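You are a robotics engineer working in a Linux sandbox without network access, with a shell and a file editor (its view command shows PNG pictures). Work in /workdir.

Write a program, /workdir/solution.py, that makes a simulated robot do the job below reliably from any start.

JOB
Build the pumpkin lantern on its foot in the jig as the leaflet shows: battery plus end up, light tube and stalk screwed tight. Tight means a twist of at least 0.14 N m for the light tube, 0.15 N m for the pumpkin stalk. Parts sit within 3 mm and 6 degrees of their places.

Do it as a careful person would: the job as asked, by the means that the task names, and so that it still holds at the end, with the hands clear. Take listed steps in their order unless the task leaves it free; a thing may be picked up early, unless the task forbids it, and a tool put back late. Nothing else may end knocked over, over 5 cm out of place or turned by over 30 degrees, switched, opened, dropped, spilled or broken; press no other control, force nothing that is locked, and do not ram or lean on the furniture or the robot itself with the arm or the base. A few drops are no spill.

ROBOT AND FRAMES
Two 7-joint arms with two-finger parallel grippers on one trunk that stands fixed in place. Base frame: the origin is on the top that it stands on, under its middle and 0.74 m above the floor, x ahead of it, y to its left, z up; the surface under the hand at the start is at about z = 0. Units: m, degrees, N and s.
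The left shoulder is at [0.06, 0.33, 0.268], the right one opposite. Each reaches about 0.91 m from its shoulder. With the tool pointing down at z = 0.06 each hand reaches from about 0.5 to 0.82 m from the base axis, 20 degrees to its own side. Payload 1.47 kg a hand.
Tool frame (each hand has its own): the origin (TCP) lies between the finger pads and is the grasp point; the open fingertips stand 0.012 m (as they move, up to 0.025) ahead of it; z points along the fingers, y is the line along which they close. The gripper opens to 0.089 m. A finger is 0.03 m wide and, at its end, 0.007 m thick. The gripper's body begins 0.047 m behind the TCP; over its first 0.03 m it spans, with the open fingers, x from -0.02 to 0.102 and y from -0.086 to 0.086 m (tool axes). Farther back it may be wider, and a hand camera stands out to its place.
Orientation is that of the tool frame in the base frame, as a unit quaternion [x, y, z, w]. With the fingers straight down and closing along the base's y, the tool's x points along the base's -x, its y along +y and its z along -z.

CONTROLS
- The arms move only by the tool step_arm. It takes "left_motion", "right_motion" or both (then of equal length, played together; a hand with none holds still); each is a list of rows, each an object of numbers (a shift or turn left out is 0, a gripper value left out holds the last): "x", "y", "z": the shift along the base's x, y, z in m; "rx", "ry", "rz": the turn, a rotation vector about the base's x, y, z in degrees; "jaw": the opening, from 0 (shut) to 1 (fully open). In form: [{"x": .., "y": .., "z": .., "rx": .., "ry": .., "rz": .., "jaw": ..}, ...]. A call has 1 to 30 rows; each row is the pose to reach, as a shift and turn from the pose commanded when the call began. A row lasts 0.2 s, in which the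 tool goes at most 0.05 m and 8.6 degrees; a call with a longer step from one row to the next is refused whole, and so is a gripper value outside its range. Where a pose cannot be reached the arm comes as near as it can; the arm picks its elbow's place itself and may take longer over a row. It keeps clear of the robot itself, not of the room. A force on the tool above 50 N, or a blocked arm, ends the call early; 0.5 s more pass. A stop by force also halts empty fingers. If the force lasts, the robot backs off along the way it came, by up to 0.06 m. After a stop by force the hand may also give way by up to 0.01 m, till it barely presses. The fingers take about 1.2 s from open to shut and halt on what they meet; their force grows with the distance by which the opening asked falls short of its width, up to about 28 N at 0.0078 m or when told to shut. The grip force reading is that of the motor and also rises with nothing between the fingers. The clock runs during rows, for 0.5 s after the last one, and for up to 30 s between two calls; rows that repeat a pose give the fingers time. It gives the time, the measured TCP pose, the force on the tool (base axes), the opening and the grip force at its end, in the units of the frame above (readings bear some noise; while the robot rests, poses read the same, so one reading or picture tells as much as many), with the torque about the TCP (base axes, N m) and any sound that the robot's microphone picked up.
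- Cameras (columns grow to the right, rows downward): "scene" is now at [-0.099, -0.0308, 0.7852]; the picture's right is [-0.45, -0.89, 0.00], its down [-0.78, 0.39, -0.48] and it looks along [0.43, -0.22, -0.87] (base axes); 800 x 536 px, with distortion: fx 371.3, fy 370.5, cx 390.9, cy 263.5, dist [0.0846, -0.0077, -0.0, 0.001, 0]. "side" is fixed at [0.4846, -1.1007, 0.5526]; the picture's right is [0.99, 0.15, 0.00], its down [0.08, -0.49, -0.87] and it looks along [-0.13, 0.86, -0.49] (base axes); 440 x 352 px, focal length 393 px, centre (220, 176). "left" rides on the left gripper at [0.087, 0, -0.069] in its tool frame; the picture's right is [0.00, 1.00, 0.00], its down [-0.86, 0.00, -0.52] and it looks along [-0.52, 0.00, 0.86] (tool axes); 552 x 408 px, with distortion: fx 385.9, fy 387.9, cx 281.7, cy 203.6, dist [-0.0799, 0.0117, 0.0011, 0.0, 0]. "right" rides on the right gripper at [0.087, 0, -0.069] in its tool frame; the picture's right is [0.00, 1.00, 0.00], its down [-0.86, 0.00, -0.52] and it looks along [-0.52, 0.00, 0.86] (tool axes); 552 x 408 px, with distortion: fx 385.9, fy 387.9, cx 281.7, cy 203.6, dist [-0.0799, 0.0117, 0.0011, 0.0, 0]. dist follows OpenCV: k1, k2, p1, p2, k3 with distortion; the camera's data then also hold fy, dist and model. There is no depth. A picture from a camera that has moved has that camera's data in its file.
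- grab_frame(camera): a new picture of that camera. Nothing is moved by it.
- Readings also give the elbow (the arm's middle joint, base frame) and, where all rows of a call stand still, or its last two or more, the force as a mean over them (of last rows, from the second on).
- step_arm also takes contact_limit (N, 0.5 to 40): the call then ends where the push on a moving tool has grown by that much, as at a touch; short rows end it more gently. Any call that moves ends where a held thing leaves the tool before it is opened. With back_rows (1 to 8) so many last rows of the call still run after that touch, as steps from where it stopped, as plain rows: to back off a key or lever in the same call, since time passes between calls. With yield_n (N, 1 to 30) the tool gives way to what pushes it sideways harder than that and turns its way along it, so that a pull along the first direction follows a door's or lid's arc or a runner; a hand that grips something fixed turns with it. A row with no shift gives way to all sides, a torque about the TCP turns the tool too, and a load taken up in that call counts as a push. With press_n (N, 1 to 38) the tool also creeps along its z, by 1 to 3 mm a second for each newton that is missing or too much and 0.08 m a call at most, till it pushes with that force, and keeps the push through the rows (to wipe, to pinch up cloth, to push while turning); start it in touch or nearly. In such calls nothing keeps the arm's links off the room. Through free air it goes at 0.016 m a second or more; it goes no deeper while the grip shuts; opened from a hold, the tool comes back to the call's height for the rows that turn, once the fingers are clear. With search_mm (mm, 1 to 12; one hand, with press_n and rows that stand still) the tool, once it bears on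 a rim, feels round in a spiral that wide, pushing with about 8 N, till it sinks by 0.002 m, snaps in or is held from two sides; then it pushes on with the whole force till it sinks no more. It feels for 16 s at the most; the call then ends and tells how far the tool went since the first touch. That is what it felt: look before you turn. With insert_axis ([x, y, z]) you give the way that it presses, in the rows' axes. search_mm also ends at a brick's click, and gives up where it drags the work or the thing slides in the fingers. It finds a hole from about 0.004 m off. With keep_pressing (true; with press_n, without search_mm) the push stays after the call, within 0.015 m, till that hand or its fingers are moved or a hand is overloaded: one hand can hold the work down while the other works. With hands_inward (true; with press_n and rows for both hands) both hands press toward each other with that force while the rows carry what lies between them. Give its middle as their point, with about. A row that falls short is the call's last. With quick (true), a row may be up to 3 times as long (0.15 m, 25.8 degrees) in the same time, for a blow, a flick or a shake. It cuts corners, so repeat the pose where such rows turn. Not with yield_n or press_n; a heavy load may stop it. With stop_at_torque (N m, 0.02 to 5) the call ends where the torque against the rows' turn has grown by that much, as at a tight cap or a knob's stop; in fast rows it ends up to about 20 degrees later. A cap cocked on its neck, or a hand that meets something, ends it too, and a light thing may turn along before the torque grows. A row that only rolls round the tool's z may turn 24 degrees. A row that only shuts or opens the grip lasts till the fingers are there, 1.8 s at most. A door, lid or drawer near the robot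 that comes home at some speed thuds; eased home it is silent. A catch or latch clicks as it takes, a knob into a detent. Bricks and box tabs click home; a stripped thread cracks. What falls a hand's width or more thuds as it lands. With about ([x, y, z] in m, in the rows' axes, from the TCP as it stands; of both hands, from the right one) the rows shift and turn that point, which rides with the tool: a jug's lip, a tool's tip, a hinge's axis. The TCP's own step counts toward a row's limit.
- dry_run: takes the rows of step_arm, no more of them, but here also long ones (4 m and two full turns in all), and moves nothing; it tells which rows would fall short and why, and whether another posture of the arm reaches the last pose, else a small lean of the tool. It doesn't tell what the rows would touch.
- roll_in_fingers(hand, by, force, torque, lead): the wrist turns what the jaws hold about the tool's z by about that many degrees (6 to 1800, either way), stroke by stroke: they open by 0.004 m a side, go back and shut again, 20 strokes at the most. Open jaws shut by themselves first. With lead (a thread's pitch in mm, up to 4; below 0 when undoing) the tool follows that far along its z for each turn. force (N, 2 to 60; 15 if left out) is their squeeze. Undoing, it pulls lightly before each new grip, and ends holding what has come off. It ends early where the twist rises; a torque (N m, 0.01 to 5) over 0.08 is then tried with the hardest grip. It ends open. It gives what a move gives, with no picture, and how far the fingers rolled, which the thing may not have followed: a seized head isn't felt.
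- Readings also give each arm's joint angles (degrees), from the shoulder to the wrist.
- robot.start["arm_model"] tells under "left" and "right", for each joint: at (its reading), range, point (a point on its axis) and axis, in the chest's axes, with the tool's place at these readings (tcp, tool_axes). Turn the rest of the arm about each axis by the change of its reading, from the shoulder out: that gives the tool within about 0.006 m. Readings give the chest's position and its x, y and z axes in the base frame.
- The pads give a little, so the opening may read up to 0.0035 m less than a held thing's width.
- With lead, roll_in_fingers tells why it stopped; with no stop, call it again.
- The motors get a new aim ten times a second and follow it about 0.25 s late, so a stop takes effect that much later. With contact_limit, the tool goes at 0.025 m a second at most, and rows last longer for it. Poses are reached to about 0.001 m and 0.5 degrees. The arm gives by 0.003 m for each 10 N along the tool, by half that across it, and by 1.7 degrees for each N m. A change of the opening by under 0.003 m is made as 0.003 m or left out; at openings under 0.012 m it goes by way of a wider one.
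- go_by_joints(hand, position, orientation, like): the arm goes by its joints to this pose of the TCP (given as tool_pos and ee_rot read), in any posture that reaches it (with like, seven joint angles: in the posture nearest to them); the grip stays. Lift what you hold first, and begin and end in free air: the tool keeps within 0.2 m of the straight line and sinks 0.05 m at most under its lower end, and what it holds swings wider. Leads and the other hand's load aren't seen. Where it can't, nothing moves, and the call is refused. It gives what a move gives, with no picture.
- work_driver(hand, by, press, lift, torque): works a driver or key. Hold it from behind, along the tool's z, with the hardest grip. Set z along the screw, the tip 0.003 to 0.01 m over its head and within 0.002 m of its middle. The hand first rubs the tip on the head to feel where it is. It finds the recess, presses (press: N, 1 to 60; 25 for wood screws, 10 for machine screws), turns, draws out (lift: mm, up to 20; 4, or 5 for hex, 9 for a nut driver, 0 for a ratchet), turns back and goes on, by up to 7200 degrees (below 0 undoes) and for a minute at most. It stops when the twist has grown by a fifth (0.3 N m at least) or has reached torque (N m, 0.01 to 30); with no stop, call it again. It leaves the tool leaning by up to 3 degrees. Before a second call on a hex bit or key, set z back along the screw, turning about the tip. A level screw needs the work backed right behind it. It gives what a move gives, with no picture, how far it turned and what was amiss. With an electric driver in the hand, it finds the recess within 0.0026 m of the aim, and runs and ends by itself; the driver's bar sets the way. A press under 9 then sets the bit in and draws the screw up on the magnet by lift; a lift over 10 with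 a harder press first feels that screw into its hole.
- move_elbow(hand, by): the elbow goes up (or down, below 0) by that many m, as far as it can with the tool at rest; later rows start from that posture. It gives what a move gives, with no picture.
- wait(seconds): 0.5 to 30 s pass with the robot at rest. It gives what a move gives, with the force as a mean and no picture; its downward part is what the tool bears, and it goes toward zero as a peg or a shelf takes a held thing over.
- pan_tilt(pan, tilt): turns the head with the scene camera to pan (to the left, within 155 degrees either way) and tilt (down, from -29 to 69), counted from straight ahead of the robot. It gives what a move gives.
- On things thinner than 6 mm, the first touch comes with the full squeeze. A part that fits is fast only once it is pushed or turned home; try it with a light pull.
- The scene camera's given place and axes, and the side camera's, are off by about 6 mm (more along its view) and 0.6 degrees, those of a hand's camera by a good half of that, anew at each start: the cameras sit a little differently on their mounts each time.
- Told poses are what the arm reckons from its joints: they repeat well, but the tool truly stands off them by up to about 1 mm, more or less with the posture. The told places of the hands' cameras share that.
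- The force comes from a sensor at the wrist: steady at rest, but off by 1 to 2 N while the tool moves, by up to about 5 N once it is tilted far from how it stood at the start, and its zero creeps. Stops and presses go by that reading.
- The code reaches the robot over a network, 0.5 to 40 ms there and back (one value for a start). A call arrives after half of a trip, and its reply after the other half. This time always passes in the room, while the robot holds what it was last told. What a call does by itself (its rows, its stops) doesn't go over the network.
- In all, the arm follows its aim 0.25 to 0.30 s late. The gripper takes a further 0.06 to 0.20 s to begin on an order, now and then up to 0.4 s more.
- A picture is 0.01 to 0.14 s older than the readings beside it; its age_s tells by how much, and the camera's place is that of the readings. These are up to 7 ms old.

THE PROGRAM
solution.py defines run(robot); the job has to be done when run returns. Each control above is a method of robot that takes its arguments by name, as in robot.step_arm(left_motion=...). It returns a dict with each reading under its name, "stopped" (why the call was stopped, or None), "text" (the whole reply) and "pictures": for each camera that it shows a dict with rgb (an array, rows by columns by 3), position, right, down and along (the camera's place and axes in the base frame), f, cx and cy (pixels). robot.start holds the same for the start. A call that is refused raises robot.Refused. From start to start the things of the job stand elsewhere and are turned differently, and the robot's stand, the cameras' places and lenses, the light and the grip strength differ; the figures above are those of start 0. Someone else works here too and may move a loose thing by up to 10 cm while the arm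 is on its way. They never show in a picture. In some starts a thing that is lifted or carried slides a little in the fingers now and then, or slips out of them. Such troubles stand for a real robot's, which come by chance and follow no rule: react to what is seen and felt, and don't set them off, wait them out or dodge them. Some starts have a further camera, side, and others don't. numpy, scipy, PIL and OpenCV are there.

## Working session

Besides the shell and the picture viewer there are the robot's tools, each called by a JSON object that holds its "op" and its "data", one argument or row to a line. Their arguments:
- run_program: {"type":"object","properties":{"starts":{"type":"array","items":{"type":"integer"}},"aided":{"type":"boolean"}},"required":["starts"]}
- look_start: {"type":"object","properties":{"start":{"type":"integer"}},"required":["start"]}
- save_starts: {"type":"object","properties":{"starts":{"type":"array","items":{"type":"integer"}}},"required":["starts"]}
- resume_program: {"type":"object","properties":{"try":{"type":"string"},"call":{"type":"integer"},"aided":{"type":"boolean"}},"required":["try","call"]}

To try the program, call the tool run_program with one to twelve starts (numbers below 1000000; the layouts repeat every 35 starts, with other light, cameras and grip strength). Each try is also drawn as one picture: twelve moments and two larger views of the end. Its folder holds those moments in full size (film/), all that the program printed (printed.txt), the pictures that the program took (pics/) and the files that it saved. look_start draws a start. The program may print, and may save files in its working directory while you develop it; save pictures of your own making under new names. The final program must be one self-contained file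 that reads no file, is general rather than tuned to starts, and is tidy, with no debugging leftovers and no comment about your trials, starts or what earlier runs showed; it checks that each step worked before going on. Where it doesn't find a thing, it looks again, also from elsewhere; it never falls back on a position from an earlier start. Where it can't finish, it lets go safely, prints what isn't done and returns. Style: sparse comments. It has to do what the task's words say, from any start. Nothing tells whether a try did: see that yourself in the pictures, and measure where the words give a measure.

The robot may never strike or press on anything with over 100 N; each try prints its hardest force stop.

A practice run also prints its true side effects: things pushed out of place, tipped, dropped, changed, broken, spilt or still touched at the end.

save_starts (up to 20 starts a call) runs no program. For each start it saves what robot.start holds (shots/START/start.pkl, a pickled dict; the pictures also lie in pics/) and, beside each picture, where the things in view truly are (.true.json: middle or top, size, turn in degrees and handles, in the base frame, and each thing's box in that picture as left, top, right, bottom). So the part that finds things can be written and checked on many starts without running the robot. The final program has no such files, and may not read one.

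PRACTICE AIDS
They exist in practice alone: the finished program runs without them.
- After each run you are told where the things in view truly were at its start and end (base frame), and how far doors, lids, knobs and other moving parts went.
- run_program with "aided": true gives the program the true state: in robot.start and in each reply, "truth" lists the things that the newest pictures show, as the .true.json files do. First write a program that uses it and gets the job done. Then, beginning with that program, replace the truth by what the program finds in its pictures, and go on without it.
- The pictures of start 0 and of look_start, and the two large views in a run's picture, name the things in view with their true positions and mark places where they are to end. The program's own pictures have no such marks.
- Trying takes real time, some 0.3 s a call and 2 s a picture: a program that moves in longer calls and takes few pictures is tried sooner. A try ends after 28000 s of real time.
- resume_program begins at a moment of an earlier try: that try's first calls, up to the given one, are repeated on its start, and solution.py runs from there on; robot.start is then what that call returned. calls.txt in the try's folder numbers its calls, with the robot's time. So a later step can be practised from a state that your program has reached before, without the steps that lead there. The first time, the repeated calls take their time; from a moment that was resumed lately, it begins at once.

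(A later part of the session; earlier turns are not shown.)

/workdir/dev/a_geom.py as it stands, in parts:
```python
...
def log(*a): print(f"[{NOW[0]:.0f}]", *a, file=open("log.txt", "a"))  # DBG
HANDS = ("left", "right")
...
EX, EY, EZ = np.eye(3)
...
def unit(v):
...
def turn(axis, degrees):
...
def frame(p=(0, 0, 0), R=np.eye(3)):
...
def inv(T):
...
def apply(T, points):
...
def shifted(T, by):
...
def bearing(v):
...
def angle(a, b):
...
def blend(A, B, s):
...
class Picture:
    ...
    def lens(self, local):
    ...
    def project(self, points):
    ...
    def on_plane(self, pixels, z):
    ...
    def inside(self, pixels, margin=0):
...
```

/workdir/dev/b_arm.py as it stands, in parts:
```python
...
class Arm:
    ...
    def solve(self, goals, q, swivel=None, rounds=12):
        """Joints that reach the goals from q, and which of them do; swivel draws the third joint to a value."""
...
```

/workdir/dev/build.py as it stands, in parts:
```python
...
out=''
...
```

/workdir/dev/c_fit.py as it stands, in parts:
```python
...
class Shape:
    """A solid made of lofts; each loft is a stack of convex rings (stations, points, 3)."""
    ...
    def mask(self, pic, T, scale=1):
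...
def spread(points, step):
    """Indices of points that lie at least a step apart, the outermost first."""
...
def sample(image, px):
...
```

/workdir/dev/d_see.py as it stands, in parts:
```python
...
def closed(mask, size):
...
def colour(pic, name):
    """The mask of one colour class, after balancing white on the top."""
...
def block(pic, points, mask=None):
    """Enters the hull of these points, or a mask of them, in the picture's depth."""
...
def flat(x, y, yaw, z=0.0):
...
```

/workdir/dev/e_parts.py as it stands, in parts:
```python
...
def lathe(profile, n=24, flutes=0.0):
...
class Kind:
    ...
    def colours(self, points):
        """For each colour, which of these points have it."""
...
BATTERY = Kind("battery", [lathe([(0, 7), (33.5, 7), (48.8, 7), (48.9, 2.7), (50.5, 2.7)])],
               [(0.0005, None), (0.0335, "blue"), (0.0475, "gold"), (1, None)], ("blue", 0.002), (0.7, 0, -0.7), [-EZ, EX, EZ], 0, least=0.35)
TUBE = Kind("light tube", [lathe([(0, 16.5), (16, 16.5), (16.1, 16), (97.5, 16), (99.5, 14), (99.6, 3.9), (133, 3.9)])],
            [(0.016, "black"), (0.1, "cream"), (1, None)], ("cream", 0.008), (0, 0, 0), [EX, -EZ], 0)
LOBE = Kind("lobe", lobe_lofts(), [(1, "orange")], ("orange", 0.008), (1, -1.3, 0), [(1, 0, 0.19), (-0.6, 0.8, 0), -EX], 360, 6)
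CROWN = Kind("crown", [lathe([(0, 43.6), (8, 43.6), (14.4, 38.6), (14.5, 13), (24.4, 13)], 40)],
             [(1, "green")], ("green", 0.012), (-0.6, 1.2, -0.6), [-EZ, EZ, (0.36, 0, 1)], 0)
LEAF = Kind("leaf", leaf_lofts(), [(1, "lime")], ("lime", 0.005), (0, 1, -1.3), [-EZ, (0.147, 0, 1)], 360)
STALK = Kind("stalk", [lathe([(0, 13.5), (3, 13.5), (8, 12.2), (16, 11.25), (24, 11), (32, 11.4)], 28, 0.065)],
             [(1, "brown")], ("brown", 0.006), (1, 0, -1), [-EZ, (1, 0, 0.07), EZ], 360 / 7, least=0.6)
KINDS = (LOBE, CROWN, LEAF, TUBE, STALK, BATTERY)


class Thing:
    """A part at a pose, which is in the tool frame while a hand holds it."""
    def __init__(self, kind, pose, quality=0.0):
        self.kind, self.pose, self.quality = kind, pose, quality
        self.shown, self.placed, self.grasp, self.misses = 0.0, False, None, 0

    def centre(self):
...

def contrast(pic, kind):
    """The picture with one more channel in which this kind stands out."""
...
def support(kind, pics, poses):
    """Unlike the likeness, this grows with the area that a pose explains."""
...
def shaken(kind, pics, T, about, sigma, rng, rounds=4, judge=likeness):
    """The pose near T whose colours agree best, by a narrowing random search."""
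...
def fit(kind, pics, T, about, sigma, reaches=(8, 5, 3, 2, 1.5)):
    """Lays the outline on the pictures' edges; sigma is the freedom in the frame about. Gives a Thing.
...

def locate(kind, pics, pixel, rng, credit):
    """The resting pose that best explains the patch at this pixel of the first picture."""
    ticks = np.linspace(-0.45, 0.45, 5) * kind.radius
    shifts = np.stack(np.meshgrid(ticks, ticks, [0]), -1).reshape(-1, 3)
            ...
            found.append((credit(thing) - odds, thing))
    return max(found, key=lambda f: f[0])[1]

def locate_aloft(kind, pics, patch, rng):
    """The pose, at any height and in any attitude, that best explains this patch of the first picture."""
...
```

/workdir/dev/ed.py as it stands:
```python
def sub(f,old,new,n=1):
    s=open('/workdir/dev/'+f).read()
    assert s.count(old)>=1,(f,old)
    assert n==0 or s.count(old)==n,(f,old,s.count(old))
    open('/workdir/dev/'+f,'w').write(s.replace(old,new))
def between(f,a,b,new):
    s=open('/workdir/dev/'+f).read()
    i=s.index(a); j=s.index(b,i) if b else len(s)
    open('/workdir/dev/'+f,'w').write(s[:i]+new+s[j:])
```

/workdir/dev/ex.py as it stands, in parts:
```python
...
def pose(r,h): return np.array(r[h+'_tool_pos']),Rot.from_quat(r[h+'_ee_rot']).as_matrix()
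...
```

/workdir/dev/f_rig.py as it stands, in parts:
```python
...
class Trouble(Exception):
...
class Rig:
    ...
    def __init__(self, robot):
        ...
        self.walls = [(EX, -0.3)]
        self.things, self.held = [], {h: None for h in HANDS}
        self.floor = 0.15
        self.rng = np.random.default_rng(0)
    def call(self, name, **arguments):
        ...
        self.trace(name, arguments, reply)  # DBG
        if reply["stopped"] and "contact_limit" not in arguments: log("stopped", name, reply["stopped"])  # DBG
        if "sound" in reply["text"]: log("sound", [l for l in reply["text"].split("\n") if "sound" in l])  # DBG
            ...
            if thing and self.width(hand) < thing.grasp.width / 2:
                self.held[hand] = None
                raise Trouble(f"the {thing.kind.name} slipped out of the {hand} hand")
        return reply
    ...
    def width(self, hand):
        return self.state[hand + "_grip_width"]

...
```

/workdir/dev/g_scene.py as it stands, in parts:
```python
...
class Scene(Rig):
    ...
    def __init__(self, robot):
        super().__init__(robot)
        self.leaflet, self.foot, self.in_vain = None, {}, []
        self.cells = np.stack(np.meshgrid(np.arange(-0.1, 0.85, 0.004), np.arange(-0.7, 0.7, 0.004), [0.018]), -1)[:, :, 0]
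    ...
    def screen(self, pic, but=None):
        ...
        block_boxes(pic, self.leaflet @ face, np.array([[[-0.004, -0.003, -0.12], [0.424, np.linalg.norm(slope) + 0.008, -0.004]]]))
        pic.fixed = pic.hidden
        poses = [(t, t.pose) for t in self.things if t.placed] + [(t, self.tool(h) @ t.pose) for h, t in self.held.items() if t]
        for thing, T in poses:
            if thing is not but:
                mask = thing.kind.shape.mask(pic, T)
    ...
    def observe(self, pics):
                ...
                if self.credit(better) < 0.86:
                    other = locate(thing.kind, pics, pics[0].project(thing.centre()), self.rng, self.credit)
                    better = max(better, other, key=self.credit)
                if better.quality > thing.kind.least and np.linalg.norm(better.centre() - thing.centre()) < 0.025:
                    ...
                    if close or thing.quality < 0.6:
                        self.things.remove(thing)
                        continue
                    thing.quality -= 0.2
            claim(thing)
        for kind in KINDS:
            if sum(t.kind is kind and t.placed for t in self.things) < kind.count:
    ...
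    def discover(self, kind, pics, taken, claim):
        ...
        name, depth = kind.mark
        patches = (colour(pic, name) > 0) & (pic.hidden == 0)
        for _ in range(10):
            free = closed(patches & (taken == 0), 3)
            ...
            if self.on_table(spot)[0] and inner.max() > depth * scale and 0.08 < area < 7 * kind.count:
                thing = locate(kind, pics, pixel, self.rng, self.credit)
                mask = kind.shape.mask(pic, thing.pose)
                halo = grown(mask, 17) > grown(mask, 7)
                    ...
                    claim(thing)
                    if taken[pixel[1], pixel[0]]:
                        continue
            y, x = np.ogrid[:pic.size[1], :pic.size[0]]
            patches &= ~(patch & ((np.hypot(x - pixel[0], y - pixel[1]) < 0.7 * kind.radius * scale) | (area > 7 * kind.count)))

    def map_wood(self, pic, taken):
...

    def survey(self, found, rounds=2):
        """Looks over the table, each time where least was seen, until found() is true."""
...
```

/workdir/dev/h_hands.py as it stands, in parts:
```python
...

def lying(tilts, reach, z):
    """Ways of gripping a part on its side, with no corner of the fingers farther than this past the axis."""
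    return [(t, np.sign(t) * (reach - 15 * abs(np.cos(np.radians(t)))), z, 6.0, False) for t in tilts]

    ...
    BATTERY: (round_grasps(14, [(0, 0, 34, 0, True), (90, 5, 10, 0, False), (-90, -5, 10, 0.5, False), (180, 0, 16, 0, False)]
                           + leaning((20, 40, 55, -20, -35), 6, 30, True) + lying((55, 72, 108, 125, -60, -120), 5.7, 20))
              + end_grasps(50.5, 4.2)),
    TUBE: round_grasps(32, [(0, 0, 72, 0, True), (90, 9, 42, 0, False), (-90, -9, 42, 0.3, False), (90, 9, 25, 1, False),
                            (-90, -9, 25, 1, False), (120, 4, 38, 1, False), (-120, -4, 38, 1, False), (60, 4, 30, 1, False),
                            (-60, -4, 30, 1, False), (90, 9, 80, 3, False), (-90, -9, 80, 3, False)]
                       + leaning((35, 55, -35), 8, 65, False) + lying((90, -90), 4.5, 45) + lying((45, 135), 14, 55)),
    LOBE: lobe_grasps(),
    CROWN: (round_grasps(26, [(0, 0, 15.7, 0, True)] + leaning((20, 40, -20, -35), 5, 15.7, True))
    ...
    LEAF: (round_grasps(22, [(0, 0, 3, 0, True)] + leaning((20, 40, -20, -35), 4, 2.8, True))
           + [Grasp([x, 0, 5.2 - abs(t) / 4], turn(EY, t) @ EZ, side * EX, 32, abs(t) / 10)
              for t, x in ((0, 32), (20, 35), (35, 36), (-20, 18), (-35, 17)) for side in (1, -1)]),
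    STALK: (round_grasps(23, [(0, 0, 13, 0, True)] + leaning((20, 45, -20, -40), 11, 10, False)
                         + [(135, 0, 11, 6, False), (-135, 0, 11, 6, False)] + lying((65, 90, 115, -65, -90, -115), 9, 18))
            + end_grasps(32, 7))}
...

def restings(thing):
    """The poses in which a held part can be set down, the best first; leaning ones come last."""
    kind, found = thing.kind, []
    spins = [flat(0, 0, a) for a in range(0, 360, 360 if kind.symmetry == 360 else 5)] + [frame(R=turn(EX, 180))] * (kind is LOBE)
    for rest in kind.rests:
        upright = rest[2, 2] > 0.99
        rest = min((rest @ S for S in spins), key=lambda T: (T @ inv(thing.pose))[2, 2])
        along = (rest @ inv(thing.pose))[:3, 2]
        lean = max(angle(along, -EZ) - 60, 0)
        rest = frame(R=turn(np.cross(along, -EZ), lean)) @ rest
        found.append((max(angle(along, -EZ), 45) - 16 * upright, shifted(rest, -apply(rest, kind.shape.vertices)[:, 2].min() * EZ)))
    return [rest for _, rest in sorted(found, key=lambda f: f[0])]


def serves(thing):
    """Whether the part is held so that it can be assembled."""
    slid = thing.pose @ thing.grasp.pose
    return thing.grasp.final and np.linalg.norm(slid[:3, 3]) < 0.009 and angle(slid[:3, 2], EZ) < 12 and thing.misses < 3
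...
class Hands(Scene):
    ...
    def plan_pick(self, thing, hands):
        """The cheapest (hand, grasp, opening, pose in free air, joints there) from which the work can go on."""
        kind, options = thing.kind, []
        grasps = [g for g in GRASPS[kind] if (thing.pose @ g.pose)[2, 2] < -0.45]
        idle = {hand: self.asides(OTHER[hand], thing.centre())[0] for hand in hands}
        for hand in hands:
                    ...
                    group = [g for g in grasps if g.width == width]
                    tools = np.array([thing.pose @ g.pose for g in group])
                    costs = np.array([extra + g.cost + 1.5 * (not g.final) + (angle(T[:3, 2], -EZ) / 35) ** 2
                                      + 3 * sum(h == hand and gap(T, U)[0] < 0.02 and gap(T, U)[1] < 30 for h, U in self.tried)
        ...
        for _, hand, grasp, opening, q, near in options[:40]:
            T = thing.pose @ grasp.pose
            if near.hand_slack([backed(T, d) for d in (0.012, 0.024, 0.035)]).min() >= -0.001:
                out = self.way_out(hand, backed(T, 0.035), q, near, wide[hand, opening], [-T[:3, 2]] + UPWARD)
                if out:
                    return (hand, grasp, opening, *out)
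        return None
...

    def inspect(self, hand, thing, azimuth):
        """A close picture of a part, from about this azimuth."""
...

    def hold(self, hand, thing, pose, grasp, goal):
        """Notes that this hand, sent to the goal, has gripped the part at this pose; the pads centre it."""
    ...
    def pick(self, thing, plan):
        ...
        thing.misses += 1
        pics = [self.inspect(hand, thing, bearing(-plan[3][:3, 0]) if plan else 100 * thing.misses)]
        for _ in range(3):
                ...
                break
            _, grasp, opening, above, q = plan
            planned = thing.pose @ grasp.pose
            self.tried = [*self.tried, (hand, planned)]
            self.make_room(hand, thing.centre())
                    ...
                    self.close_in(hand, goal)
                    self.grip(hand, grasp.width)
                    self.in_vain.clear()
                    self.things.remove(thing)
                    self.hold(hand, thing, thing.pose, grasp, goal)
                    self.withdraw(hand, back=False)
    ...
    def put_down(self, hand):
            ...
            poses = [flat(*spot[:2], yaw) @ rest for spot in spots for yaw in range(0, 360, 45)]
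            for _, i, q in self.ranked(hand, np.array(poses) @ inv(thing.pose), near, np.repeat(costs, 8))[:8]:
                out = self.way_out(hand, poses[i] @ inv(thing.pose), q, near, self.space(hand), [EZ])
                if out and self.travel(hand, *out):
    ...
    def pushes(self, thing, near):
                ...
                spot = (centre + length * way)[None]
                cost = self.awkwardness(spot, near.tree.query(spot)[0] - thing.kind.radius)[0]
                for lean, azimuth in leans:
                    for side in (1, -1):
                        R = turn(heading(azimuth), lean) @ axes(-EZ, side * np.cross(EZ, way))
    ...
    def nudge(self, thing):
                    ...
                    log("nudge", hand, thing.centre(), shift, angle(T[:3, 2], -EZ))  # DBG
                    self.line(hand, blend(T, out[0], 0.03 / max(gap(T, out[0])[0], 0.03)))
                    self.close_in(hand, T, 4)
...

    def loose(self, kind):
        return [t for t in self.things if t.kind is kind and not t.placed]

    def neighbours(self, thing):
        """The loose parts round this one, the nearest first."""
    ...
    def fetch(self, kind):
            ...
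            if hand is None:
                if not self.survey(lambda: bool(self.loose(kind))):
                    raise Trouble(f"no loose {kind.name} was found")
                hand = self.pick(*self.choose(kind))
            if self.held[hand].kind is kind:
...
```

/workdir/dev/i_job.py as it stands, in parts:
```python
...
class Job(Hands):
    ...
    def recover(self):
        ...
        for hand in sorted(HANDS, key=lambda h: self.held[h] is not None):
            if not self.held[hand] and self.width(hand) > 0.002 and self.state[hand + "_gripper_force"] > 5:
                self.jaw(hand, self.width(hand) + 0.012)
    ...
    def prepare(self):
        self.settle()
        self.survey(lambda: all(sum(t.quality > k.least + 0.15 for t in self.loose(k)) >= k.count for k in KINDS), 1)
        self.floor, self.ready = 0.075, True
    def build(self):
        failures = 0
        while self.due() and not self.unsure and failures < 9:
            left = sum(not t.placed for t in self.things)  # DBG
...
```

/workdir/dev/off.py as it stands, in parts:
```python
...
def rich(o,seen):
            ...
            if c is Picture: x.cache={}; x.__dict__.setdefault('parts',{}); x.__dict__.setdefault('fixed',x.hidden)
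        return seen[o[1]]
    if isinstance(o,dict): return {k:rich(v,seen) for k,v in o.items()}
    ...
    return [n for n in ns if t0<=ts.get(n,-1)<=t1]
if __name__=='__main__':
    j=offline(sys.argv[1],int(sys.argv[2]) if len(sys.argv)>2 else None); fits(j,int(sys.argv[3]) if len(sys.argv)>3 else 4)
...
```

View /tmp/a.png

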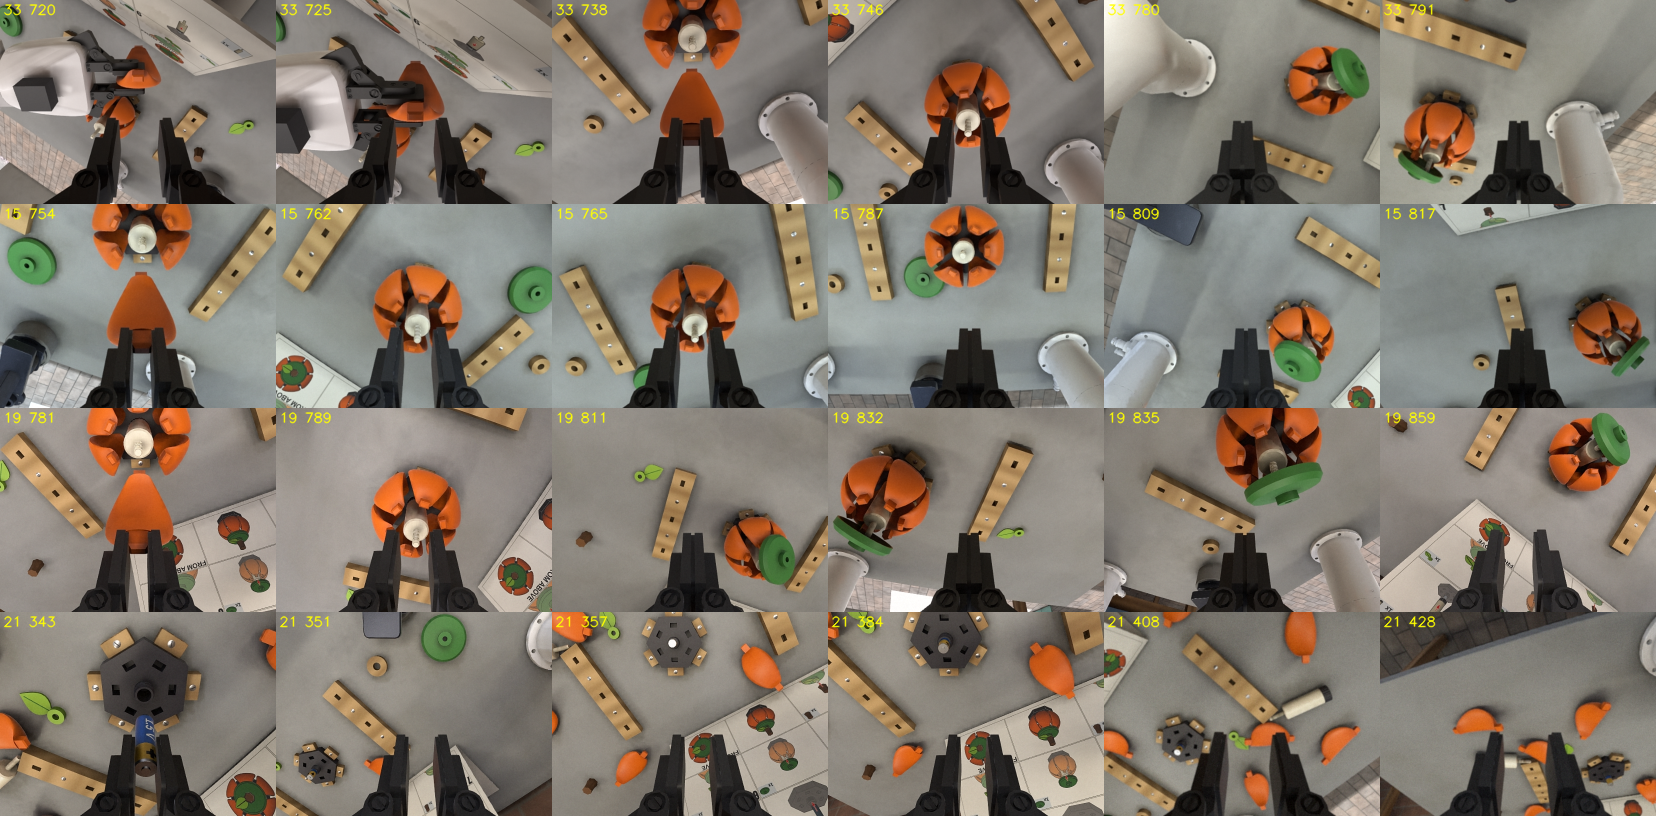

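```bash
cd /workdir/dev; cat > /tmp/t.py <<'E'
import sys; sys.path.insert(0,'/workdir/dev')
from off import *
import time
ims=[];lab=[]
for run,t1,kind,ns,w in (('037_start33',1505,CROWN,(780,791),0),('037_start15',1416,CROWN,(809,817),0),('037_start19',1436,CROWN,(811,835),0),('037_start19',1436,CROWN,(832,859),0),('037_start21',700,BATTERY,(357,408),0.02),('037_start21',700,BATTERY,(408,384),0.02)):
    j=offline(run,t1); pics=[runpic(j,run,n,w) for n in ns]
    for p in pics: j.screen(p)
    a=pics[0]
    free=closed((colour(a,kind.mark[0])>0)&(a.fixed==0),3); _,labels,st,_=cv2.connectedComponentsWithStats(free)
    inner=cv2.distanceTransform(free,cv2.DIST_L2,3); px=cv2.minMaxLoc(inner)[3]
    t=time.time(); u=locate_aloft(kind,pics,labels==labels[px[1],px[0]],j.rng)
    print(run,u.quality,u.shown,apply(inv(j.foot['left']),u.centre())*1000,angle(u.pose[:3,2],EZ),time.time()-t)
    for p in pics: ims.append(draw(kind,p,u.pose)); lab.append(run)
    j.things.append(u); pl=j.plan_pick(u,HANDS); print('   plan',pl and (pl[0],pl[1].final,pl[1].width,angle(pl[3][:3,2],-EZ)))
mont(ims,4,labels=lab)
E
python3 /tmp/t.py
```

```text
037_start33 0.538484673434358 0.9530392333995553 [-22.71  15.43 124.5 ] 40.202013965315764 1.7135701179504395
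   plan ('left', True, 0.026, np.float64(1.2801147885462107))
037_start15 0.8336041335125596 0.8308993108402045 [ 20.44 -16.91 125.56] 41.89639238800419 1.5084528923034668
   plan ('right', True, 0.026, np.float64(6.896704732023647))
037_start19 0.9183749671670671 0.9999998938253181 [-12.78 -25.61 126.53] 43.025169427294145 1.664106845855713
   plan ('right', True, 0.026, np.float64(8.026354735775621))
037_start19 0.6849758540853392 0.9866761219056709 [-12.24 -25.49 126.8 ] 42.93141315846452 1.6264183521270752
   plan ('right', True, 0.026, np.float64(13.361330252303764))
037_start21 0.0 0.9999998557921562 [ 53.42 140.56  -3.5 ] 164.45529951338747 0.9634521007537842
   plan None
037_start21 0.40207603786270596 0.999999895059512 [ 0.25  0.31 28.56] 1.8054523792922896 1.0121963024139404
   plan ('right', True, 0.014, np.float64(1.8054523792922896))
```

View /tmp/a.png

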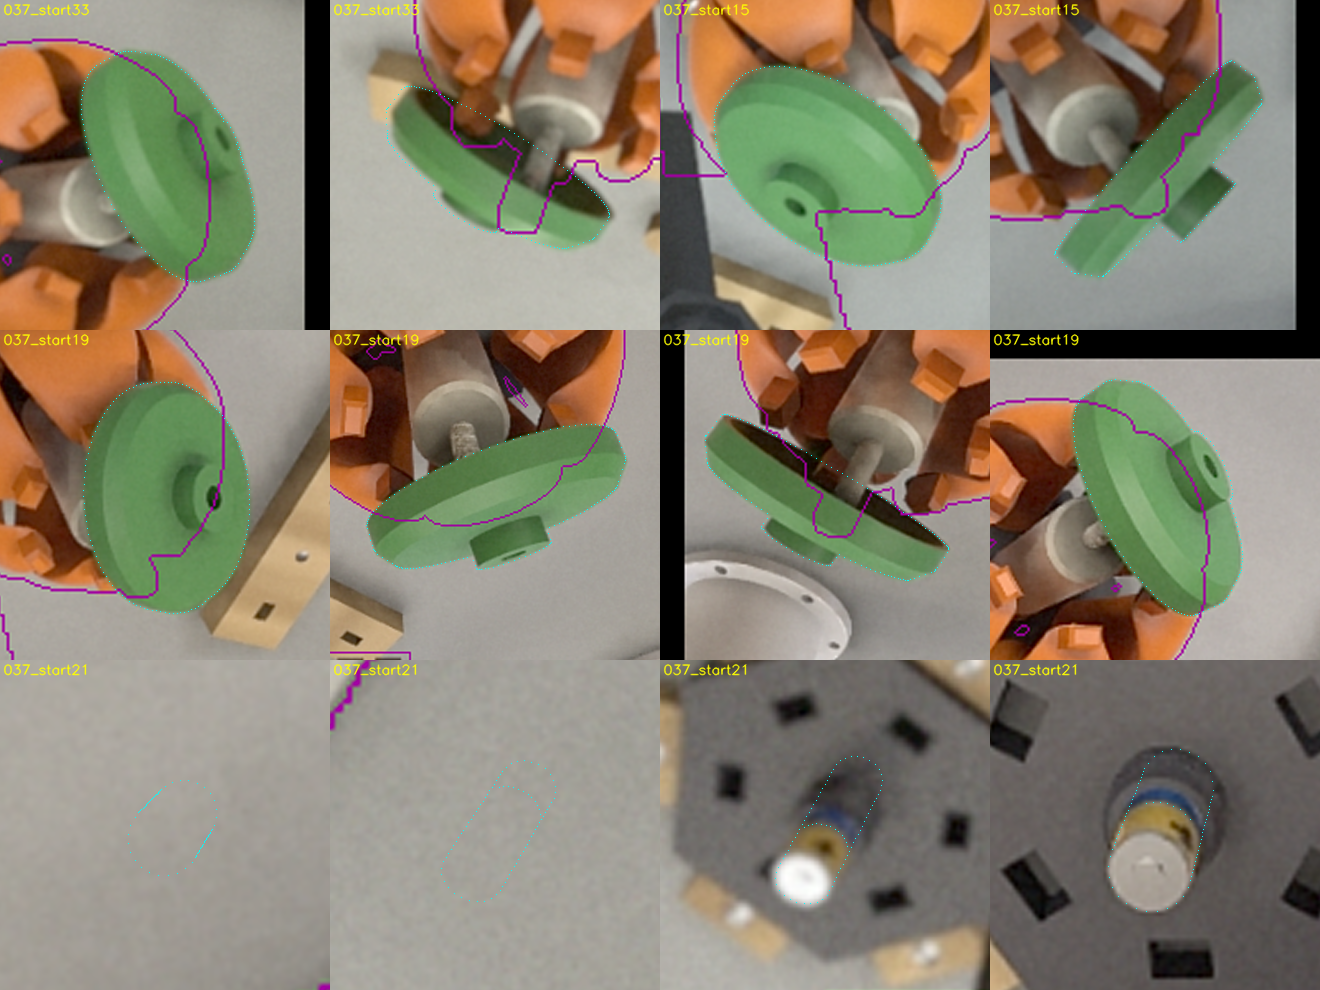

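```bash
cd /workdir/dev; python3 - <<'E'
from ed import *
between('e_parts.py','def locate(kind','    ticks = np.linspace(-0.45','''def locate(kind, pics, pixel, rng, credit, aloft):
    """The pose that best explains the patch at this pixel of the first picture: a resting one, or one aloft if allowed."""
''')
between('e_parts.py','    return max(found, key=lambda f: f[0])[1]',None,'''    if aloft and len(pics) > 1 and max(f[0] for f in found) < 0.62:
        thing = locate_aloft(kind, pics, pixel, rng)
        if thing.quality > 0.5:
            found.append((credit(thing) - 0.08, thing))
    return max(found, key=lambda f: f[0])[1]


def locate_aloft(kind, pics, pixel, rng):
    """The same at any height and in any attitude, from two pictures."""
    def size(pic):
        return kind.radius * pic.focal[0] / np.linalg.norm(spot + 0.04 * EZ - pic.pose[:3, 3])

    spot = pics[0].on_plane([pixel], 0)[0]
    patch = np.argwhere(unexplained(pics[0], kind))[:, ::-1]
    for _ in range(3):
        pixel = np.vstack([pixel, patch[np.linalg.norm(patch - pixel, axis=1) < size(pics[0])]]).mean(0)
    ray = np.vstack([pics[0].on_plane([pixel], z) for z in np.arange(0.005, 0.18, 0.003)])
    blurred, px = cv2.GaussianBlur(unexplained(pics[1], kind), (0, 0), 0.3 * size(pics[1])), pics[1].project(ray)
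    match = sample(blurred, px) * pics[1].inside(px)
    if match.max() < 0.1:
        return Thing(kind, frame(spot))
    painted = kind.points[dict(kind.colours(kind.points))[kind.mark[0]]].mean(0)
    poses = np.array([frame(ray[match.argmax()] - R @ painted, R) for R in Rotation.random(1500, rng).as_matrix()])
    score, sigma, found = support(kind, pics, poses), np.repeat([kind.radius / 6, 0.25], 3), []
    for _ in range(6):
        T = poses[score.argmax()]
        score[(poses[:, :3, 2] @ T[:3, 2] > 0.85) & ((poses[:, :3, 0] @ T[:3, 0] > 0.8) | (kind.symmetry < 360))] = -9
        T = shaken(kind, pics, T, frame(apply(T, kind.centre)), sigma, rng, 5, support)
        found.append(fit(kind, pics, T, frame(apply(T, kind.centre)), sigma))
    return max(found, key=lambda t: t.quality + 0.1 * t.shown)
''')
sub('e_parts.py','def contrast(pic, kind):','''def unexplained(pic, kind):
    """The mask of this kind's colour, without the robot, the leaflet and the assembled parts of that kind."""
    return colour(pic, kind.mark[0]) * (pic.fixed | pic.parts.get(kind.name, 0) == 0)


def contrast(pic, kind):''')
sub('g_scene.py','''        pic.fixed = pic.hidden
''','''        pic.fixed = pic.hidden
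        for foot in self.foot.values():
            block(pic, apply(foot, [0.032 * EZ]), SOCKET.mask(pic, foot))
''')
sub('e_parts.py','''KINDS = (LOBE, CROWN, LEAF, TUBE, STALK, BATTERY)
''','''KINDS = (LOBE, CROWN, LEAF, TUBE, STALK, BATTERY)
SOCKET = Shape([lathe([(18, 10), (32, 10)])])
''')
sub('g_scene.py','self.rng, self.credit)\n                    better','self.rng, self.credit, True)\n                    better')
sub('g_scene.py','''        patches = (colour(pic, name) > 0) & (pic.hidden == 0)
''','''        missing = sum(t.kind is kind for t in self.things) < kind.count
        patches = (unexplained(pic, kind) > 0) & (missing | (pic.hidden == 0))
''')
sub('g_scene.py','''thing = locate(kind, pics, pixel, self.rng, self.credit)
''','''thing = locate(kind, pics, pixel, self.rng, self.credit, missing)
''')
sub('g_scene.py','''                    if taken[pixel[1], pixel[0]]:
                        continue
''','''                    if taken[pixel[1], pixel[0]]:
                        continue
                elif missing:
                    self.doubts.append((kind, spot[0], abs(np.log(area))))
''')
sub('g_scene.py','self.leaflet, self.foot, self.in_vain = None, {}, []','self.leaflet, self.foot, self.in_vain, self.doubts = None, {}, [], []')
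between('g_scene.py','    def survey',None,'''    def survey(self, found, slants):
        """Looks over the table, each time where least was seen, until found() is true."""
        cells = apply(self.leaflet, [(x, y, 0.01) for x in np.arange(-0.6, 0.61, 0.04) for y in np.arange(-0.66, 0.05, 0.04)
                                     if abs(x) > 0.22 or y < -0.1])
        cells = cells[(cells[:, 0] > -0.1) & (np.linalg.norm(cells, axis=1) > 0.06)]
        targets = cells[spread(cells, 0.11)]
        need = np.exp(-(np.linalg.norm(cells - self.foot["left"][:3, 3], axis=1) / 0.6) ** 4)
        for hand in sorted(HANDS, key=lambda h: abs(self.tool(h)[1, 3])):
            if found():
                return
            self.make_room(hand, 0.35 * EX)
            shoulder = self.arms[hand].shoulder
            goals = np.array([self.view_pose(hand, t, 0.43 - slants[0] / 500, bearing(t - shoulder) + a, s)
                              for t in targets if t[1] * shoulder[1] > -0.04 for a in range(0, 360, 60) for s in slants])
            local = [apply(inv(T @ self.camera[hand]), cells) for T in goals]
            shown = np.array([self.lens.inside(self.lens.lens(p) + [0, 25], 55) * np.minimum(1, 0.5 / abs(p[:, 2])) ** 2
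                              for p in local]) * np.where(cells[:, 1] * shoulder[1] > -0.02, 1, 0.25)
            for _ in range(6):
                gain = shown @ need
                best = [i for i in np.argsort(-gain)[:90] if gain[i] > 14]
                chosen = self.go(hand, goals[best], -6 * np.log(gain[best])) if best and not found() else None
                if chosen is None:
                    break
                pic = self.picture(hand)
                self.observe([pic])
                px = pic.project(cells)
                need *= 1 - pic.inside(px, 30) * np.where(sample(pic.hidden, px) > 0, 0.3, 0.95)

    def inspect(self, hand, spot, azimuth, nearest=0.23):
        """A close picture of a spot, from about 60 degrees off this azimuth."""
        self.make_room(hand, spot)
        choices = [(nearest + d, azimuth + a, s, abs(abs(a) - 60) / 60 + abs(s - 28) / 20 + 8 * d)
                   for d in (0, 0.06, 0.13) for a in range(-180, 180, 30) for s in (15, 28, 45)]
        solids = cKDTree(np.vstack([self.solids["mast"], self.solids["leaflet"]]
                                   + [apply(t.pose, t.kind.points) for t in self.things if t.placed]))
        eyes = np.array([(self.view_pose(hand, spot, *c[:3]) @ self.camera[hand])[:3, 3] for c in choices])
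        sight = solids.query(np.linspace(spot, eyes, 30)[3:], distance_upper_bound=0.05)[0].min(0)
        pic = self.view(hand, spot, [(*c[:3], c[3] + 150 * max(0.035 - s, 0)) for c, s in zip(choices, sight)])
        if pic is None:
            raise Trouble(f"the {hand} hand cannot get a close look")
        self.observe([pic])
        return pic

    def look_for(self, kind, spot):
        """Looks at a spot from up to three sides for a missing part, which may lie there in any way."""
        hand = min(HANDS, key=lambda h: np.linalg.norm(spot - self.arms[h].shoulder))
        below = np.vstack([spot * [1, 1, 0], self.solids["foot"]] + [apply(t.pose, t.kind.points) for t in self.things if t.placed])
        spot = np.r_[spot[:2], 0.01 + below[np.linalg.norm((below - spot)[:, :2], axis=1) < 0.04, 2].max()]
        known, pics = len(self.loose(kind)), []
        while len(pics) < 3 and len(self.loose(kind)) <= known:
            azimuth = bearing(pics[0].pose[:3, 2]) + 60 * (len(pics) - 1) if pics else self.rng.uniform(0, 360)
            pics.insert(0, self.inspect(hand, spot, azimuth, 0.29))
            if len(pics) > 1:
                self.observe(pics[:2])
        log("look_for", kind.name, spot, len(pics), [(t.centre(), round(t.quality, 2)) for t in self.loose(kind)])  # DBG

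    def loose(self, kind):
        return [t for t in self.things if t.kind is kind and not t.placed]

    def find(self, kind):
        """Makes sure that a loose part of this kind is known."""
        if self.lost:
            lost, self.lost = self.lost, None
            self.attempt(self.look_for, *lost)
        for slants in ((5, 22), (25, 40)):
            self.doubts.clear()
            self.survey(lambda: self.loose(kind), slants)
            spots = [self.foot["left"][:3, 3]] + [d[1] for d in sorted(self.doubts, key=lambda d: d[2]) if d[0] is kind]
            spots = [p for i, p in enumerate(spots) if all(np.linalg.norm(p - q) > 0.06 for q in spots[:i])]
            for spot in spots[:4]:
                if not self.loose(kind):
                    self.attempt(self.look_for, kind, spot)
        if not self.loose(kind):
            raise Trouble(f"no loose {kind.name} was found")
''')
sub('i_job.py','for k in KINDS), 1)','for k in KINDS), (5, 22))')
sub('i_job.py','and self.width(hand) > 0.002 and','and')
sub('i_job.py','failures < 9','failures < 14')
sub('f_rig.py','''        self.things, self.held = [], {h: None for h in HANDS}
''','''        self.things, self.held, self.lost = [], {h: None for h in HANDS}, None
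''')
sub('f_rig.py','''                self.held[hand] = None
                raise''','''                self.held[hand], self.lost = None, (thing.kind, apply(self.tool(hand), thing.centre()))
                raise''')
between('h_hands.py','    def inspect(','    def hold(','')
between('h_hands.py','    def loose(','    def neighbours(','')
sub('h_hands.py','self.inspect(hand, thing, ','self.inspect(hand, thing.centre(), ',2)
sub('h_hands.py','''                if not self.survey(lambda: bool(self.loose(kind))):
                    raise Trouble(f"no loose {kind.name} was found")
''','''                self.find(kind)
''')
sub('h_hands.py','''                    self.grip(hand, grasp.width)
                    self.in_vain.clear()
                    self.things.remove(thing)
''','''                    self.things.remove(thing)
                    self.lost = kind, thing.centre()
                    self.grip(hand, grasp.width)
                    self.in_vain, self.lost = [], None
''')
# grasps
sub('h_hands.py','''+ leaning((20, 40, 55, -20, -35), 6, 30, True) + lying((55, 72, 108, 125, -60, -120), 5.7, 20))''',
'''+ leaning((20, 40, 55, -20, -35), 5, 30, True) + lying((55, 72, 108, 125, -60, -120), 5, 20)
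                           + lying((90, -90), 4.5, 44) + lying((90, -90), 4.5, 4))''')
sub('h_hands.py','''    TUBE: round_grasps(32, [(0, 0, 72, 0, True), (90, 9, 42, 0, False), (-90, -9, 42, 0.3, False), (90, 9, 25, 1, False),
                            (-90, -9, 25, 1, False), (120, 4, 38, 1, False), (-120, -4, 38, 1, False), (60, 4, 30, 1, False),
                            (-60, -4, 30, 1, False), (90, 9, 80, 3, False), (-90, -9, 80, 3, False)]
                       + leaning((35, 55, -35), 8, 65, False) + lying((90, -90), 4.5, 45) + lying((45, 135), 14, 55)),
''','''    TUBE: (round_grasps(32, [(0, 0, 72, 0, True), (90, 9, 42, 0, False), (-90, -9, 42, 0.3, False), (90, 9, 25, 1, False),
                             (-90, -9, 25, 1, False), (120, 4, 38, 1, False), (-120, -4, 38, 1, False), (60, 4, 30, 1, False),
                             (-60, -4, 30, 1, False), (90, 9, 80, 3, False), (-90, -9, 80, 3, False)]
                        + leaning((35, 55, -35), 8, 65, False) + lying((90, -90), 4.5, 45) + lying((45, 135), 14, 55))
           + round_grasps(7.8, [(90, 4, 119, 9, False), (-90, -4, 119, 9, False)])),
''')
sub('h_hands.py','leaning((20, 45, -20, -40), 11, 10, False)','leaning((20, 45, -20, -40), 9, 10, False)')
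sub('h_hands.py','''costs = np.array([extra + g.cost + 1.5''','''costs = np.array([extra + g.cost * (2 if thing.grasp else 1) + 1.5''')
sub('h_hands.py','''            for _, i, q in self.ranked(hand, np.array(poses) @ inv(thing.pose), near, np.repeat(costs, 8))[:8]:
''','''            facing = np.array([T[:3, 2] @ unit((self.arms[hand].shoulder - T[:3, 3]) * [1, 1, 0]) for T in poses])
            odds = np.repeat(costs, 8) - 2 * facing * (thing.kind in (BATTERY, STALK))
            for _, i, q in self.ranked(hand, np.array(poses) @ inv(thing.pose), near, odds)[:8]:
''')
sub('h_hands.py','''                cost = self.awkwardness(spot, near.tree.query(spot)[0] - thing.kind.radius)[0]
''','''                cost = self.awkwardness(spot, near.tree.query(spot)[0] - thing.kind.radius)[0]
                cost += 4 * sum(angle(way, before) < 35 for before in thing.pushed)
''')
sub('h_hands.py','''                    self.line(hand, blend(T, out[0]''','''                    thing.pushed.append(shift)
                    self.line(hand, blend(T, out[0]''')
sub('e_parts.py','self.shown, self.placed, self.grasp, self.misses = 0.0, False, None, 0','self.shown, self.placed, self.grasp, self.misses, self.pushed = 0.0, False, None, 0, []')
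sub('off.py',"        return seen[o[1]]","            else: x.__dict__.setdefault('pushed',[])\n        return seen[o[1]]")
E
cat > t_chain.py <<'E'
import sys; sys.path.insert(0,'/workdir/dev')
from world import *
from multiprocessing import Pool
class Chain(Sim):
    def line(self,hand,goal,*a,**k):
        for s in np.linspace(0.2,1,5) if not k.get('contact_limit') else ():
            pass
        if k.get('contact_limit')==2.5: goal=shifted(goal,0.006*EZ)
        T=self.tool(hand); q=self.joints(hand)[None]
        for s in np.linspace(0.2,1,5): q,_=self.arms[hand].solve(blend(T,goal,s)[None],q)
        self.put(hand,q[0]); return {'stopped':None}
    def jaw(self,hand,w): self.state[hand+'_grip_width']=w; return w
    def examine(self,hand): pass
def chain(j,t):
    steps=[]
    for n in range(5):
        p=j.plan_pick(t,HANDS)
        if p is None: return steps+['NOPLAN']
        hand,g,op,above,q=p; j.make_room(hand,t.centre()); j.jaw(hand,op)
        if not j.travel(hand,above,q): return steps+['NOROUTE']
        goal=t.pose@g.pose; j.line(hand,goal); j.jaw(hand,g.width); j.things.remove(t); j.hold(hand,t,t.pose,g,goal); j.withdraw(hand,back=False)
        steps.append(f'w{g.width*1000:.0f}t{angle(g.pose[:3,2],-EZ):.0f}')
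        if serves(t):
            try: j.hover(hand); return steps+['ok']
            except Trouble: t.misses=3; steps.append('nohover')
        if j.plan_handover(hand): return steps+['over']
        if not j.put_down(hand): return steps+['NOPUT']
        r=min(t.kind.rests,key=lambda r:abs(angle(r[:3,2],EZ)-angle(t.pose[:3,2],EZ))) if t.kind is not LOBE else None
        if r is not None:
            c=t.centre(); t.pose=min((flat(*c[:2],y)@r for y in range(0,360,3)),key=lambda T:angle(T[:3,2],t.pose[:3,2])+(t.kind is LEAF)*angle(T[:3,0],t.pose[:3,0]))
    return steps+['LOOP']
def one(a):
    s,n,names,mode=a; rng=np.random.default_rng(s); out=[]; j0=world(s)
    while len(out)<n:
        j=copy.copy(j0); j.__class__=Chain; j.state=dict(j0.state); j.held=dict(j0.held); base=[copy.copy(t) for t in j0.things]
        k,r=names[rng.integers(len(names))]; k=KINDS[k]; src=[t for t in base if t.kind is k][0]; ref=base[rng.integers(len(base))]
        c=ref.centre()[:2]+rng.uniform(-0.13,0.13,2)
        t=Thing(k,flat(*c,rng.uniform(0,360))@k.rests[r],0.9); t.shown=1
        if mode=='leaflet':
            t.pose=flat(0,0,rng.integers(2)*180+rng.normal()*4+(90 if abs(k.rests[r][1,2])>0.5 else 0))@k.rests[r]; P=apply(t.pose,k.shape.vertices)
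            t.pose=j.leaflet@shifted(t.pose,[rng.uniform(-0.2,0.2),-0.096-(P[:,1]-0.58*P[:,2]).max(),0]); c=t.centre()[:2]
        t.pose=t.pose@flat(0,0,rng.uniform(0,360)*(k.symmetry<360))
        j.things=[u for u in base if u is not src]
        P=apply(t.pose,k.points); sp=j.space('left',skip=('leaflet',)*(mode=='leaflet'))
        if sp.tree.query(P)[0].min()<0.003 or np.hypot(*c)<0.05 or min(np.linalg.norm(P[:,:2]-j.arms[h].shoulder[:2],axis=1).min() for h in HANDS)<0.07 or not j.on_table(t.centre()[None])[0]: continue
        if np.linalg.norm(c-j.foot['left'][:2,3])<0.06: continue
        j.things.append(t); t0=time.time(); out.append((s,k.name,r,chain(j,t),c,time.time()-t0))
    return out
if __name__=='__main__':
    names=[([k.name[:4] for k in KINDS].index(a[:-1]),int(a[-1])) for a in sys.argv[3:]]
    with Pool(2) as p: R_=sum(p.map(one,[(s,int(sys.argv[1]),names,sys.argv[2]) for s in range(35)]),[])
    for key in sorted({o[1:3] for o in R_}):
        print(key,f't {np.mean([o[-1] for o in R_ if o[1:3]==key]):.1f}')
        for st,n in collections.Counter(' '.join(o[3]) for o in R_ if o[1:3]==key).most_common(): print('   ',n,st,[(o[0],o[4].round(2).tolist()) for o in R_ if o[1:3]==key and ' '.join(o[3])==st][:3] if st.split()[-1].isupper() else '')
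E
python3 build.py; OMP_NUM_THREADS=1 timeout 570 python3 t_chain.py 3 any stal1 batt1 leaf1
```

```text
2382 lines
('battery', 1) t 4.3
    13 w14t90 over 
    11 w50t90 w14t90 over 
    5 w14t90 w14t90 over 
    2 NOPLAN [(0, [0.81, -0.18]), (7, [0.14, 0.27])]
    2 w14t72 w14t90 over 
    1 w14t55 w14t0 ok 
('leaf', 1) t 1.3
    20 w32t160 over 
    13 NOPLAN [(0, [0.11, -0.05]), (2, [0.31, -0.48]), (4, [0.41, 0.03])]
    1 w32t160 w32t160 over 
('stalk', 1) t 11.0
    15 w23t90 w23t90 w23t90 w23t90 w23t90 LOOP [(0, [0.47, -0.43]), (4, [0.61, 0.17]), (6, [0.64, -0.57])]
    5 w23t65 w23t90 w23t90 w23t90 w23t90 LOOP [(1, [0.16, 0.2]), (3, [0.78, -0.48]), (21, [0.29, -0.26])]
    3 w32t90 w23t90 w23t90 w23t90 w23t90 LOOP [(2, [0.15, -0.22]), (5, [-0.01, -0.13]), (27, [0.34, 0.3])]
    3 w23t115 w23t90 w23t90 w23t90 w23t90 LOOP [(5, [0.7, -0.55]), (5, [0.12, -0.2]), (17, [0.56, -0.52])]
    3 NOPLAN [(14, [0.47, -0.17]), (27, [-0.01, 0.24]), (34, [0.81, -0.05])]
    2 w23t115 w23t115 w23t115 w23t115 w23t115 LOOP [(7, [0.26, -0.16]), (19, [0.25, 0.1])]
    1 w32t90 w23t115 w23t115 w23t115 w23t115 LOOP [(16, [0.0, 0.12])]
    1 w23t90 w23t115 w23t115 w23t115 w23t115 LOOP [(17, [0.23, 0.13])]
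    1 w23t115 w23t115 w23t90 w23t90 w23t90 LOOP [(18, [0.37, 0.58])]
    1 w23t135 w23t90 w23t90 w23t90 w23t90 LOOP [(23, [0.82, 0.3])]
    1 w23t65 w23t90 w23t115 w23t115 w23t115 LOOP [(27, [0.09, -0.15])]
    1 w23t90 w23t90 w23t115 w23t115 w23t115 LOOP [(30, [0.49, 0.28])]
```

```bash
cd /workdir/dev; python3 - <<'E'
from ed import *
sub('h_hands.py','def lying(tilts, reach, z):','def lying(tilts, reach, z, cost=6.0):')
sub('h_hands.py','z, 6.0, False) for t in tilts]','z, cost, False) for t in tilts]')
sub('h_hands.py','leaning((20, 40, 55, -20, -35), 5, 30, True) + lying((55, 72, 108, 125, -60, -120), 5, 20)',
 'leaning((20, 40, 55, -20, -35), 6, 30, True) + lying((55, 72, 108, 125, -60, -120), 5.3, 20)')
sub('h_hands.py','leaning((20, 45, -20, -40), 9, 10, False)','leaning((20, -20), 11, 10, False) + lying((45, -40), 9.5, 19, 1.0)')
between('h_hands.py','           + [Grasp([x, 0, 5.2','    STALK:','''           + [Grasp(corner + 15 * np.sign(t) * turn(EY, 8 + t) @ EX, turn(EY, 8 + t) @ EZ, side * EX, 32, abs(t) / 10)
              for t, corner in ((0, [29, 0, 4.0]), (20, [25, 0, 4.6]), (35, [26, 0, 4.5]), (-20, [31, 0, 3.8]), (-35, [30, 0, 3.9]))
              for side in (1, -1)]),
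''')
sub('h_hands.py','''"""The cheapest (hand, grasp, opening, pose in free air, joints there) from which the work can go on."""
        kind, options = thing.kind, []
        grasps = [g for g in GRASPS[kind] if (thing.pose @ g.pose)[2, 2] < -0.45]
''','''"""The cheapest (hand, grasp, its tool pose, opening, pose in free air, joints there) from which the work can go on."""
        kind, pose, options = thing.kind, thing.pose, []
        if kind.symmetry < 360:
            pose = pose @ flat(0, 0, bearing(pose[2, :3]))
        grasps = [g for g in GRASPS[kind] if (pose @ g.pose)[2, 2] < -0.45]
''')
sub('h_hands.py','tools = np.array([thing.pose @ g.pose for g in group])','tools = np.array([pose @ g.pose for g in group])')
sub('h_hands.py','            T = thing.pose @ grasp.pose\n            if near','            T = pose @ grasp.pose\n            if near')
sub('h_hands.py','return (hand, grasp, opening, *out)','return (hand, grasp, T, opening, *out)')
sub('h_hands.py','bearing(-plan[3][:3, 0])','bearing(-plan[2][:3, 0])')
sub('h_hands.py','''            _, grasp, opening, above, q = plan
            planned = thing.pose @ grasp.pose
''','''            _, grasp, planned, opening, above, q = plan
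''')
sub('t_chain.py','hand,g,op,above,q=p','hand,g,goal,op,above,q=p')
sub('t_chain.py','goal=t.pose@g.pose; j.line','t.pose=goal@inv(g.pose); j.line')
E
grep -n "plan_pick" t_*.py | cut -c1-150; OMP_NUM_THREADS=1 timeout 570 python3 t_chain.py 3 any stal1 batt1 leaf1
```

```text
t_chain.py:17:        p=j.plan_pick(t,HANDS)
t_cover.py:15:        j.things.append(t); t0=time.time(); p=j.plan_pick(t,HANDS); alone=True
t_cover.py:17:            j.things=[t]; alone=j.plan_pick(t,HANDS) is not None
('battery', 1) t 4.0
    20 w14t90 over 
    5 w14t90 w14t90 over 
    4 w50t90 w14t90 over 
    2 w14t72 w14t90 over 
    1 NOPLAN [(0, [0.81, -0.18])]
    1 w14t55 w14t0 ok 
    1 NOROUTE [(11, [-0.06, -0.32])]
('leaf', 1) t 5.6
    20 w32t172 w32t172 w32t172 w32t172 w32t172 LOOP [(2, [0.41, -0.17]), (6, [0.42, -0.5]), (9, [0.37, -0.47])]
    10 NOPLAN [(0, [0.11, -0.05]), (2, [0.31, -0.48]), (4, [0.41, 0.03])]
    2 w32t152 over 
    2 w32t168 over 
('stalk', 1) t 6.9
    13 w23t40 w23t0 ok 
    11 w23t90 w23t40 w23t0 ok 
    3 w23t90 w23t115 w23t115 w23t115 w23t115 LOOP [(7, [0.26, -0.16]), (17, [0.23, 0.13]), (19, [0.25, 0.1])]
    2 w32t90 w23t90 w23t40 w23t0 ok 
    2 w23t115 w23t40 w23t0 ok 
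    1 w32t90 w23t90 w23t90 w23t90 w23t90 LOOP [(5, [-0.01, -0.13])]
    1 w23t115 w23t90 w23t90 w23t40 w23t0 ok 
    1 w23t65 w23t40 w23t0 ok 
    1 w32t90 w23t40 w23t0 ok 
    1 w23t90 w23t90 w23t90 w23t90 w23t90 LOOP [(33, [0.16, 0.19])]
    1 NOPLAN [(34, [0.81, -0.05])]
```

```bash
cd /workdir/dev; python3 - <<'E'
from ed import *
sub('h_hands.py','(0, [29, 0, 4.0])','(0, [35.5, 0, 3.1])')
sub('h_hands.py','lying((45, -40), 9.5, 19, 1.0)','lying((45, -40, 65, 90), 9.5, 19, 1.0)')
sub('h_hands.py','lying((65, 90, 115, -65, -90, -115), 9, 18)','lying((115, -65, -90, -115), 9, 18)')
sub('h_hands.py','''            facing = np.array([T[:3, 2] @ unit((self.arms[hand].shoulder - T[:3, 3]) * [1, 1, 0]) for T in poses])
            odds = np.repeat(costs, 8) - 2 * facing * (thing.kind in (BATTERY, STALK))
''','')
sub('h_hands.py','near, odds)[:8]','near, np.repeat(costs, 8))[:8]')
between('h_hands.py','def restings','def serves','''def restings(thing):
    """The poses in which a held part can be set down, the best first. From a small lean it falls upright."""
    kind, found = thing.kind, []
    spins = [flat(0, 0, a) for a in range(0, 360, 360 if kind.symmetry == 360 else 5)] + [frame(R=turn(EX, 180))] * (kind is LOBE)
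    tipping = np.degrees(np.arctan2(kind.shape.vertices[0, 0], kind.centre[2]))
    for rest in kind.rests:
        upright = rest[2, 2] > 0.99
        rest = min((rest @ S for S in spins), key=lambda T: (T @ inv(thing.pose))[2, 2])
        along = (rest @ inv(thing.pose))[:3, 2]
        lean = max(angle(along, -EZ) - 63, 0)
        rest = frame(R=turn(np.cross(along, -EZ), lean)) @ rest
        found.append((0 if upright and lean < 0.72 * tipping else angle(along, -EZ) + 1,
                      shifted(rest, -apply(rest, kind.shape.vertices)[:, 2].min() * EZ)))
    return [rest for _, rest in sorted(found, key=lambda f: f[0])]


''')
E
OMP_NUM_THREADS=1 timeout 570 python3 t_chain.py 3 any stal1 stal2 leaf1 crow1 crow2
```

```text
('crown', 1) t 1.8
    12 w8t180 over 
    1 NOPLAN [(0, [0.81, -0.18])]
('crown', 2) t 3.3
    13 w8t180 over 
    1 NOROUTE [(11, [-0.02, -0.21])]
    1 NOPLAN [(14, [0.76, -0.14])]
    1 w8t180 w8t180 w8t180 w8t180 over 
('leaf', 1) t 2.5
    15 w32t172 over 
    5 NOPLAN [(1, [0.2, 0.03]), (7, [0.14, 0.27]), (11, [-0.06, -0.32])]
    2 w32t172 w32t172 w32t172 w32t172 w32t172 LOOP [(21, [0.31, -0.47]), (33, [0.31, 0.47])]
    1 w32t168 over 
    1 w32t137 over 
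    1 w32t152 over 
('stalk', 1) t 4.7
    16 w23t90 w23t0 ok 
    4 w23t65 w23t0 ok 
    2 w32t90 w23t90 w23t0 ok 
    1 w23t115 w23t90 w23t90 w23t90 w23t90 LOOP [(5, [0.12, -0.2])]
    1 NOPLAN [(8, [0.04, -0.23])]
    1 w23t115 w23t90 w23t0 ok 
('stalk', 2) t 5.5
    24 w23t135 w23t90 w23t0 ok 
    2 NOPLAN [(24, [-0.02, -0.08]), (34, [0.81, -0.05])]
```

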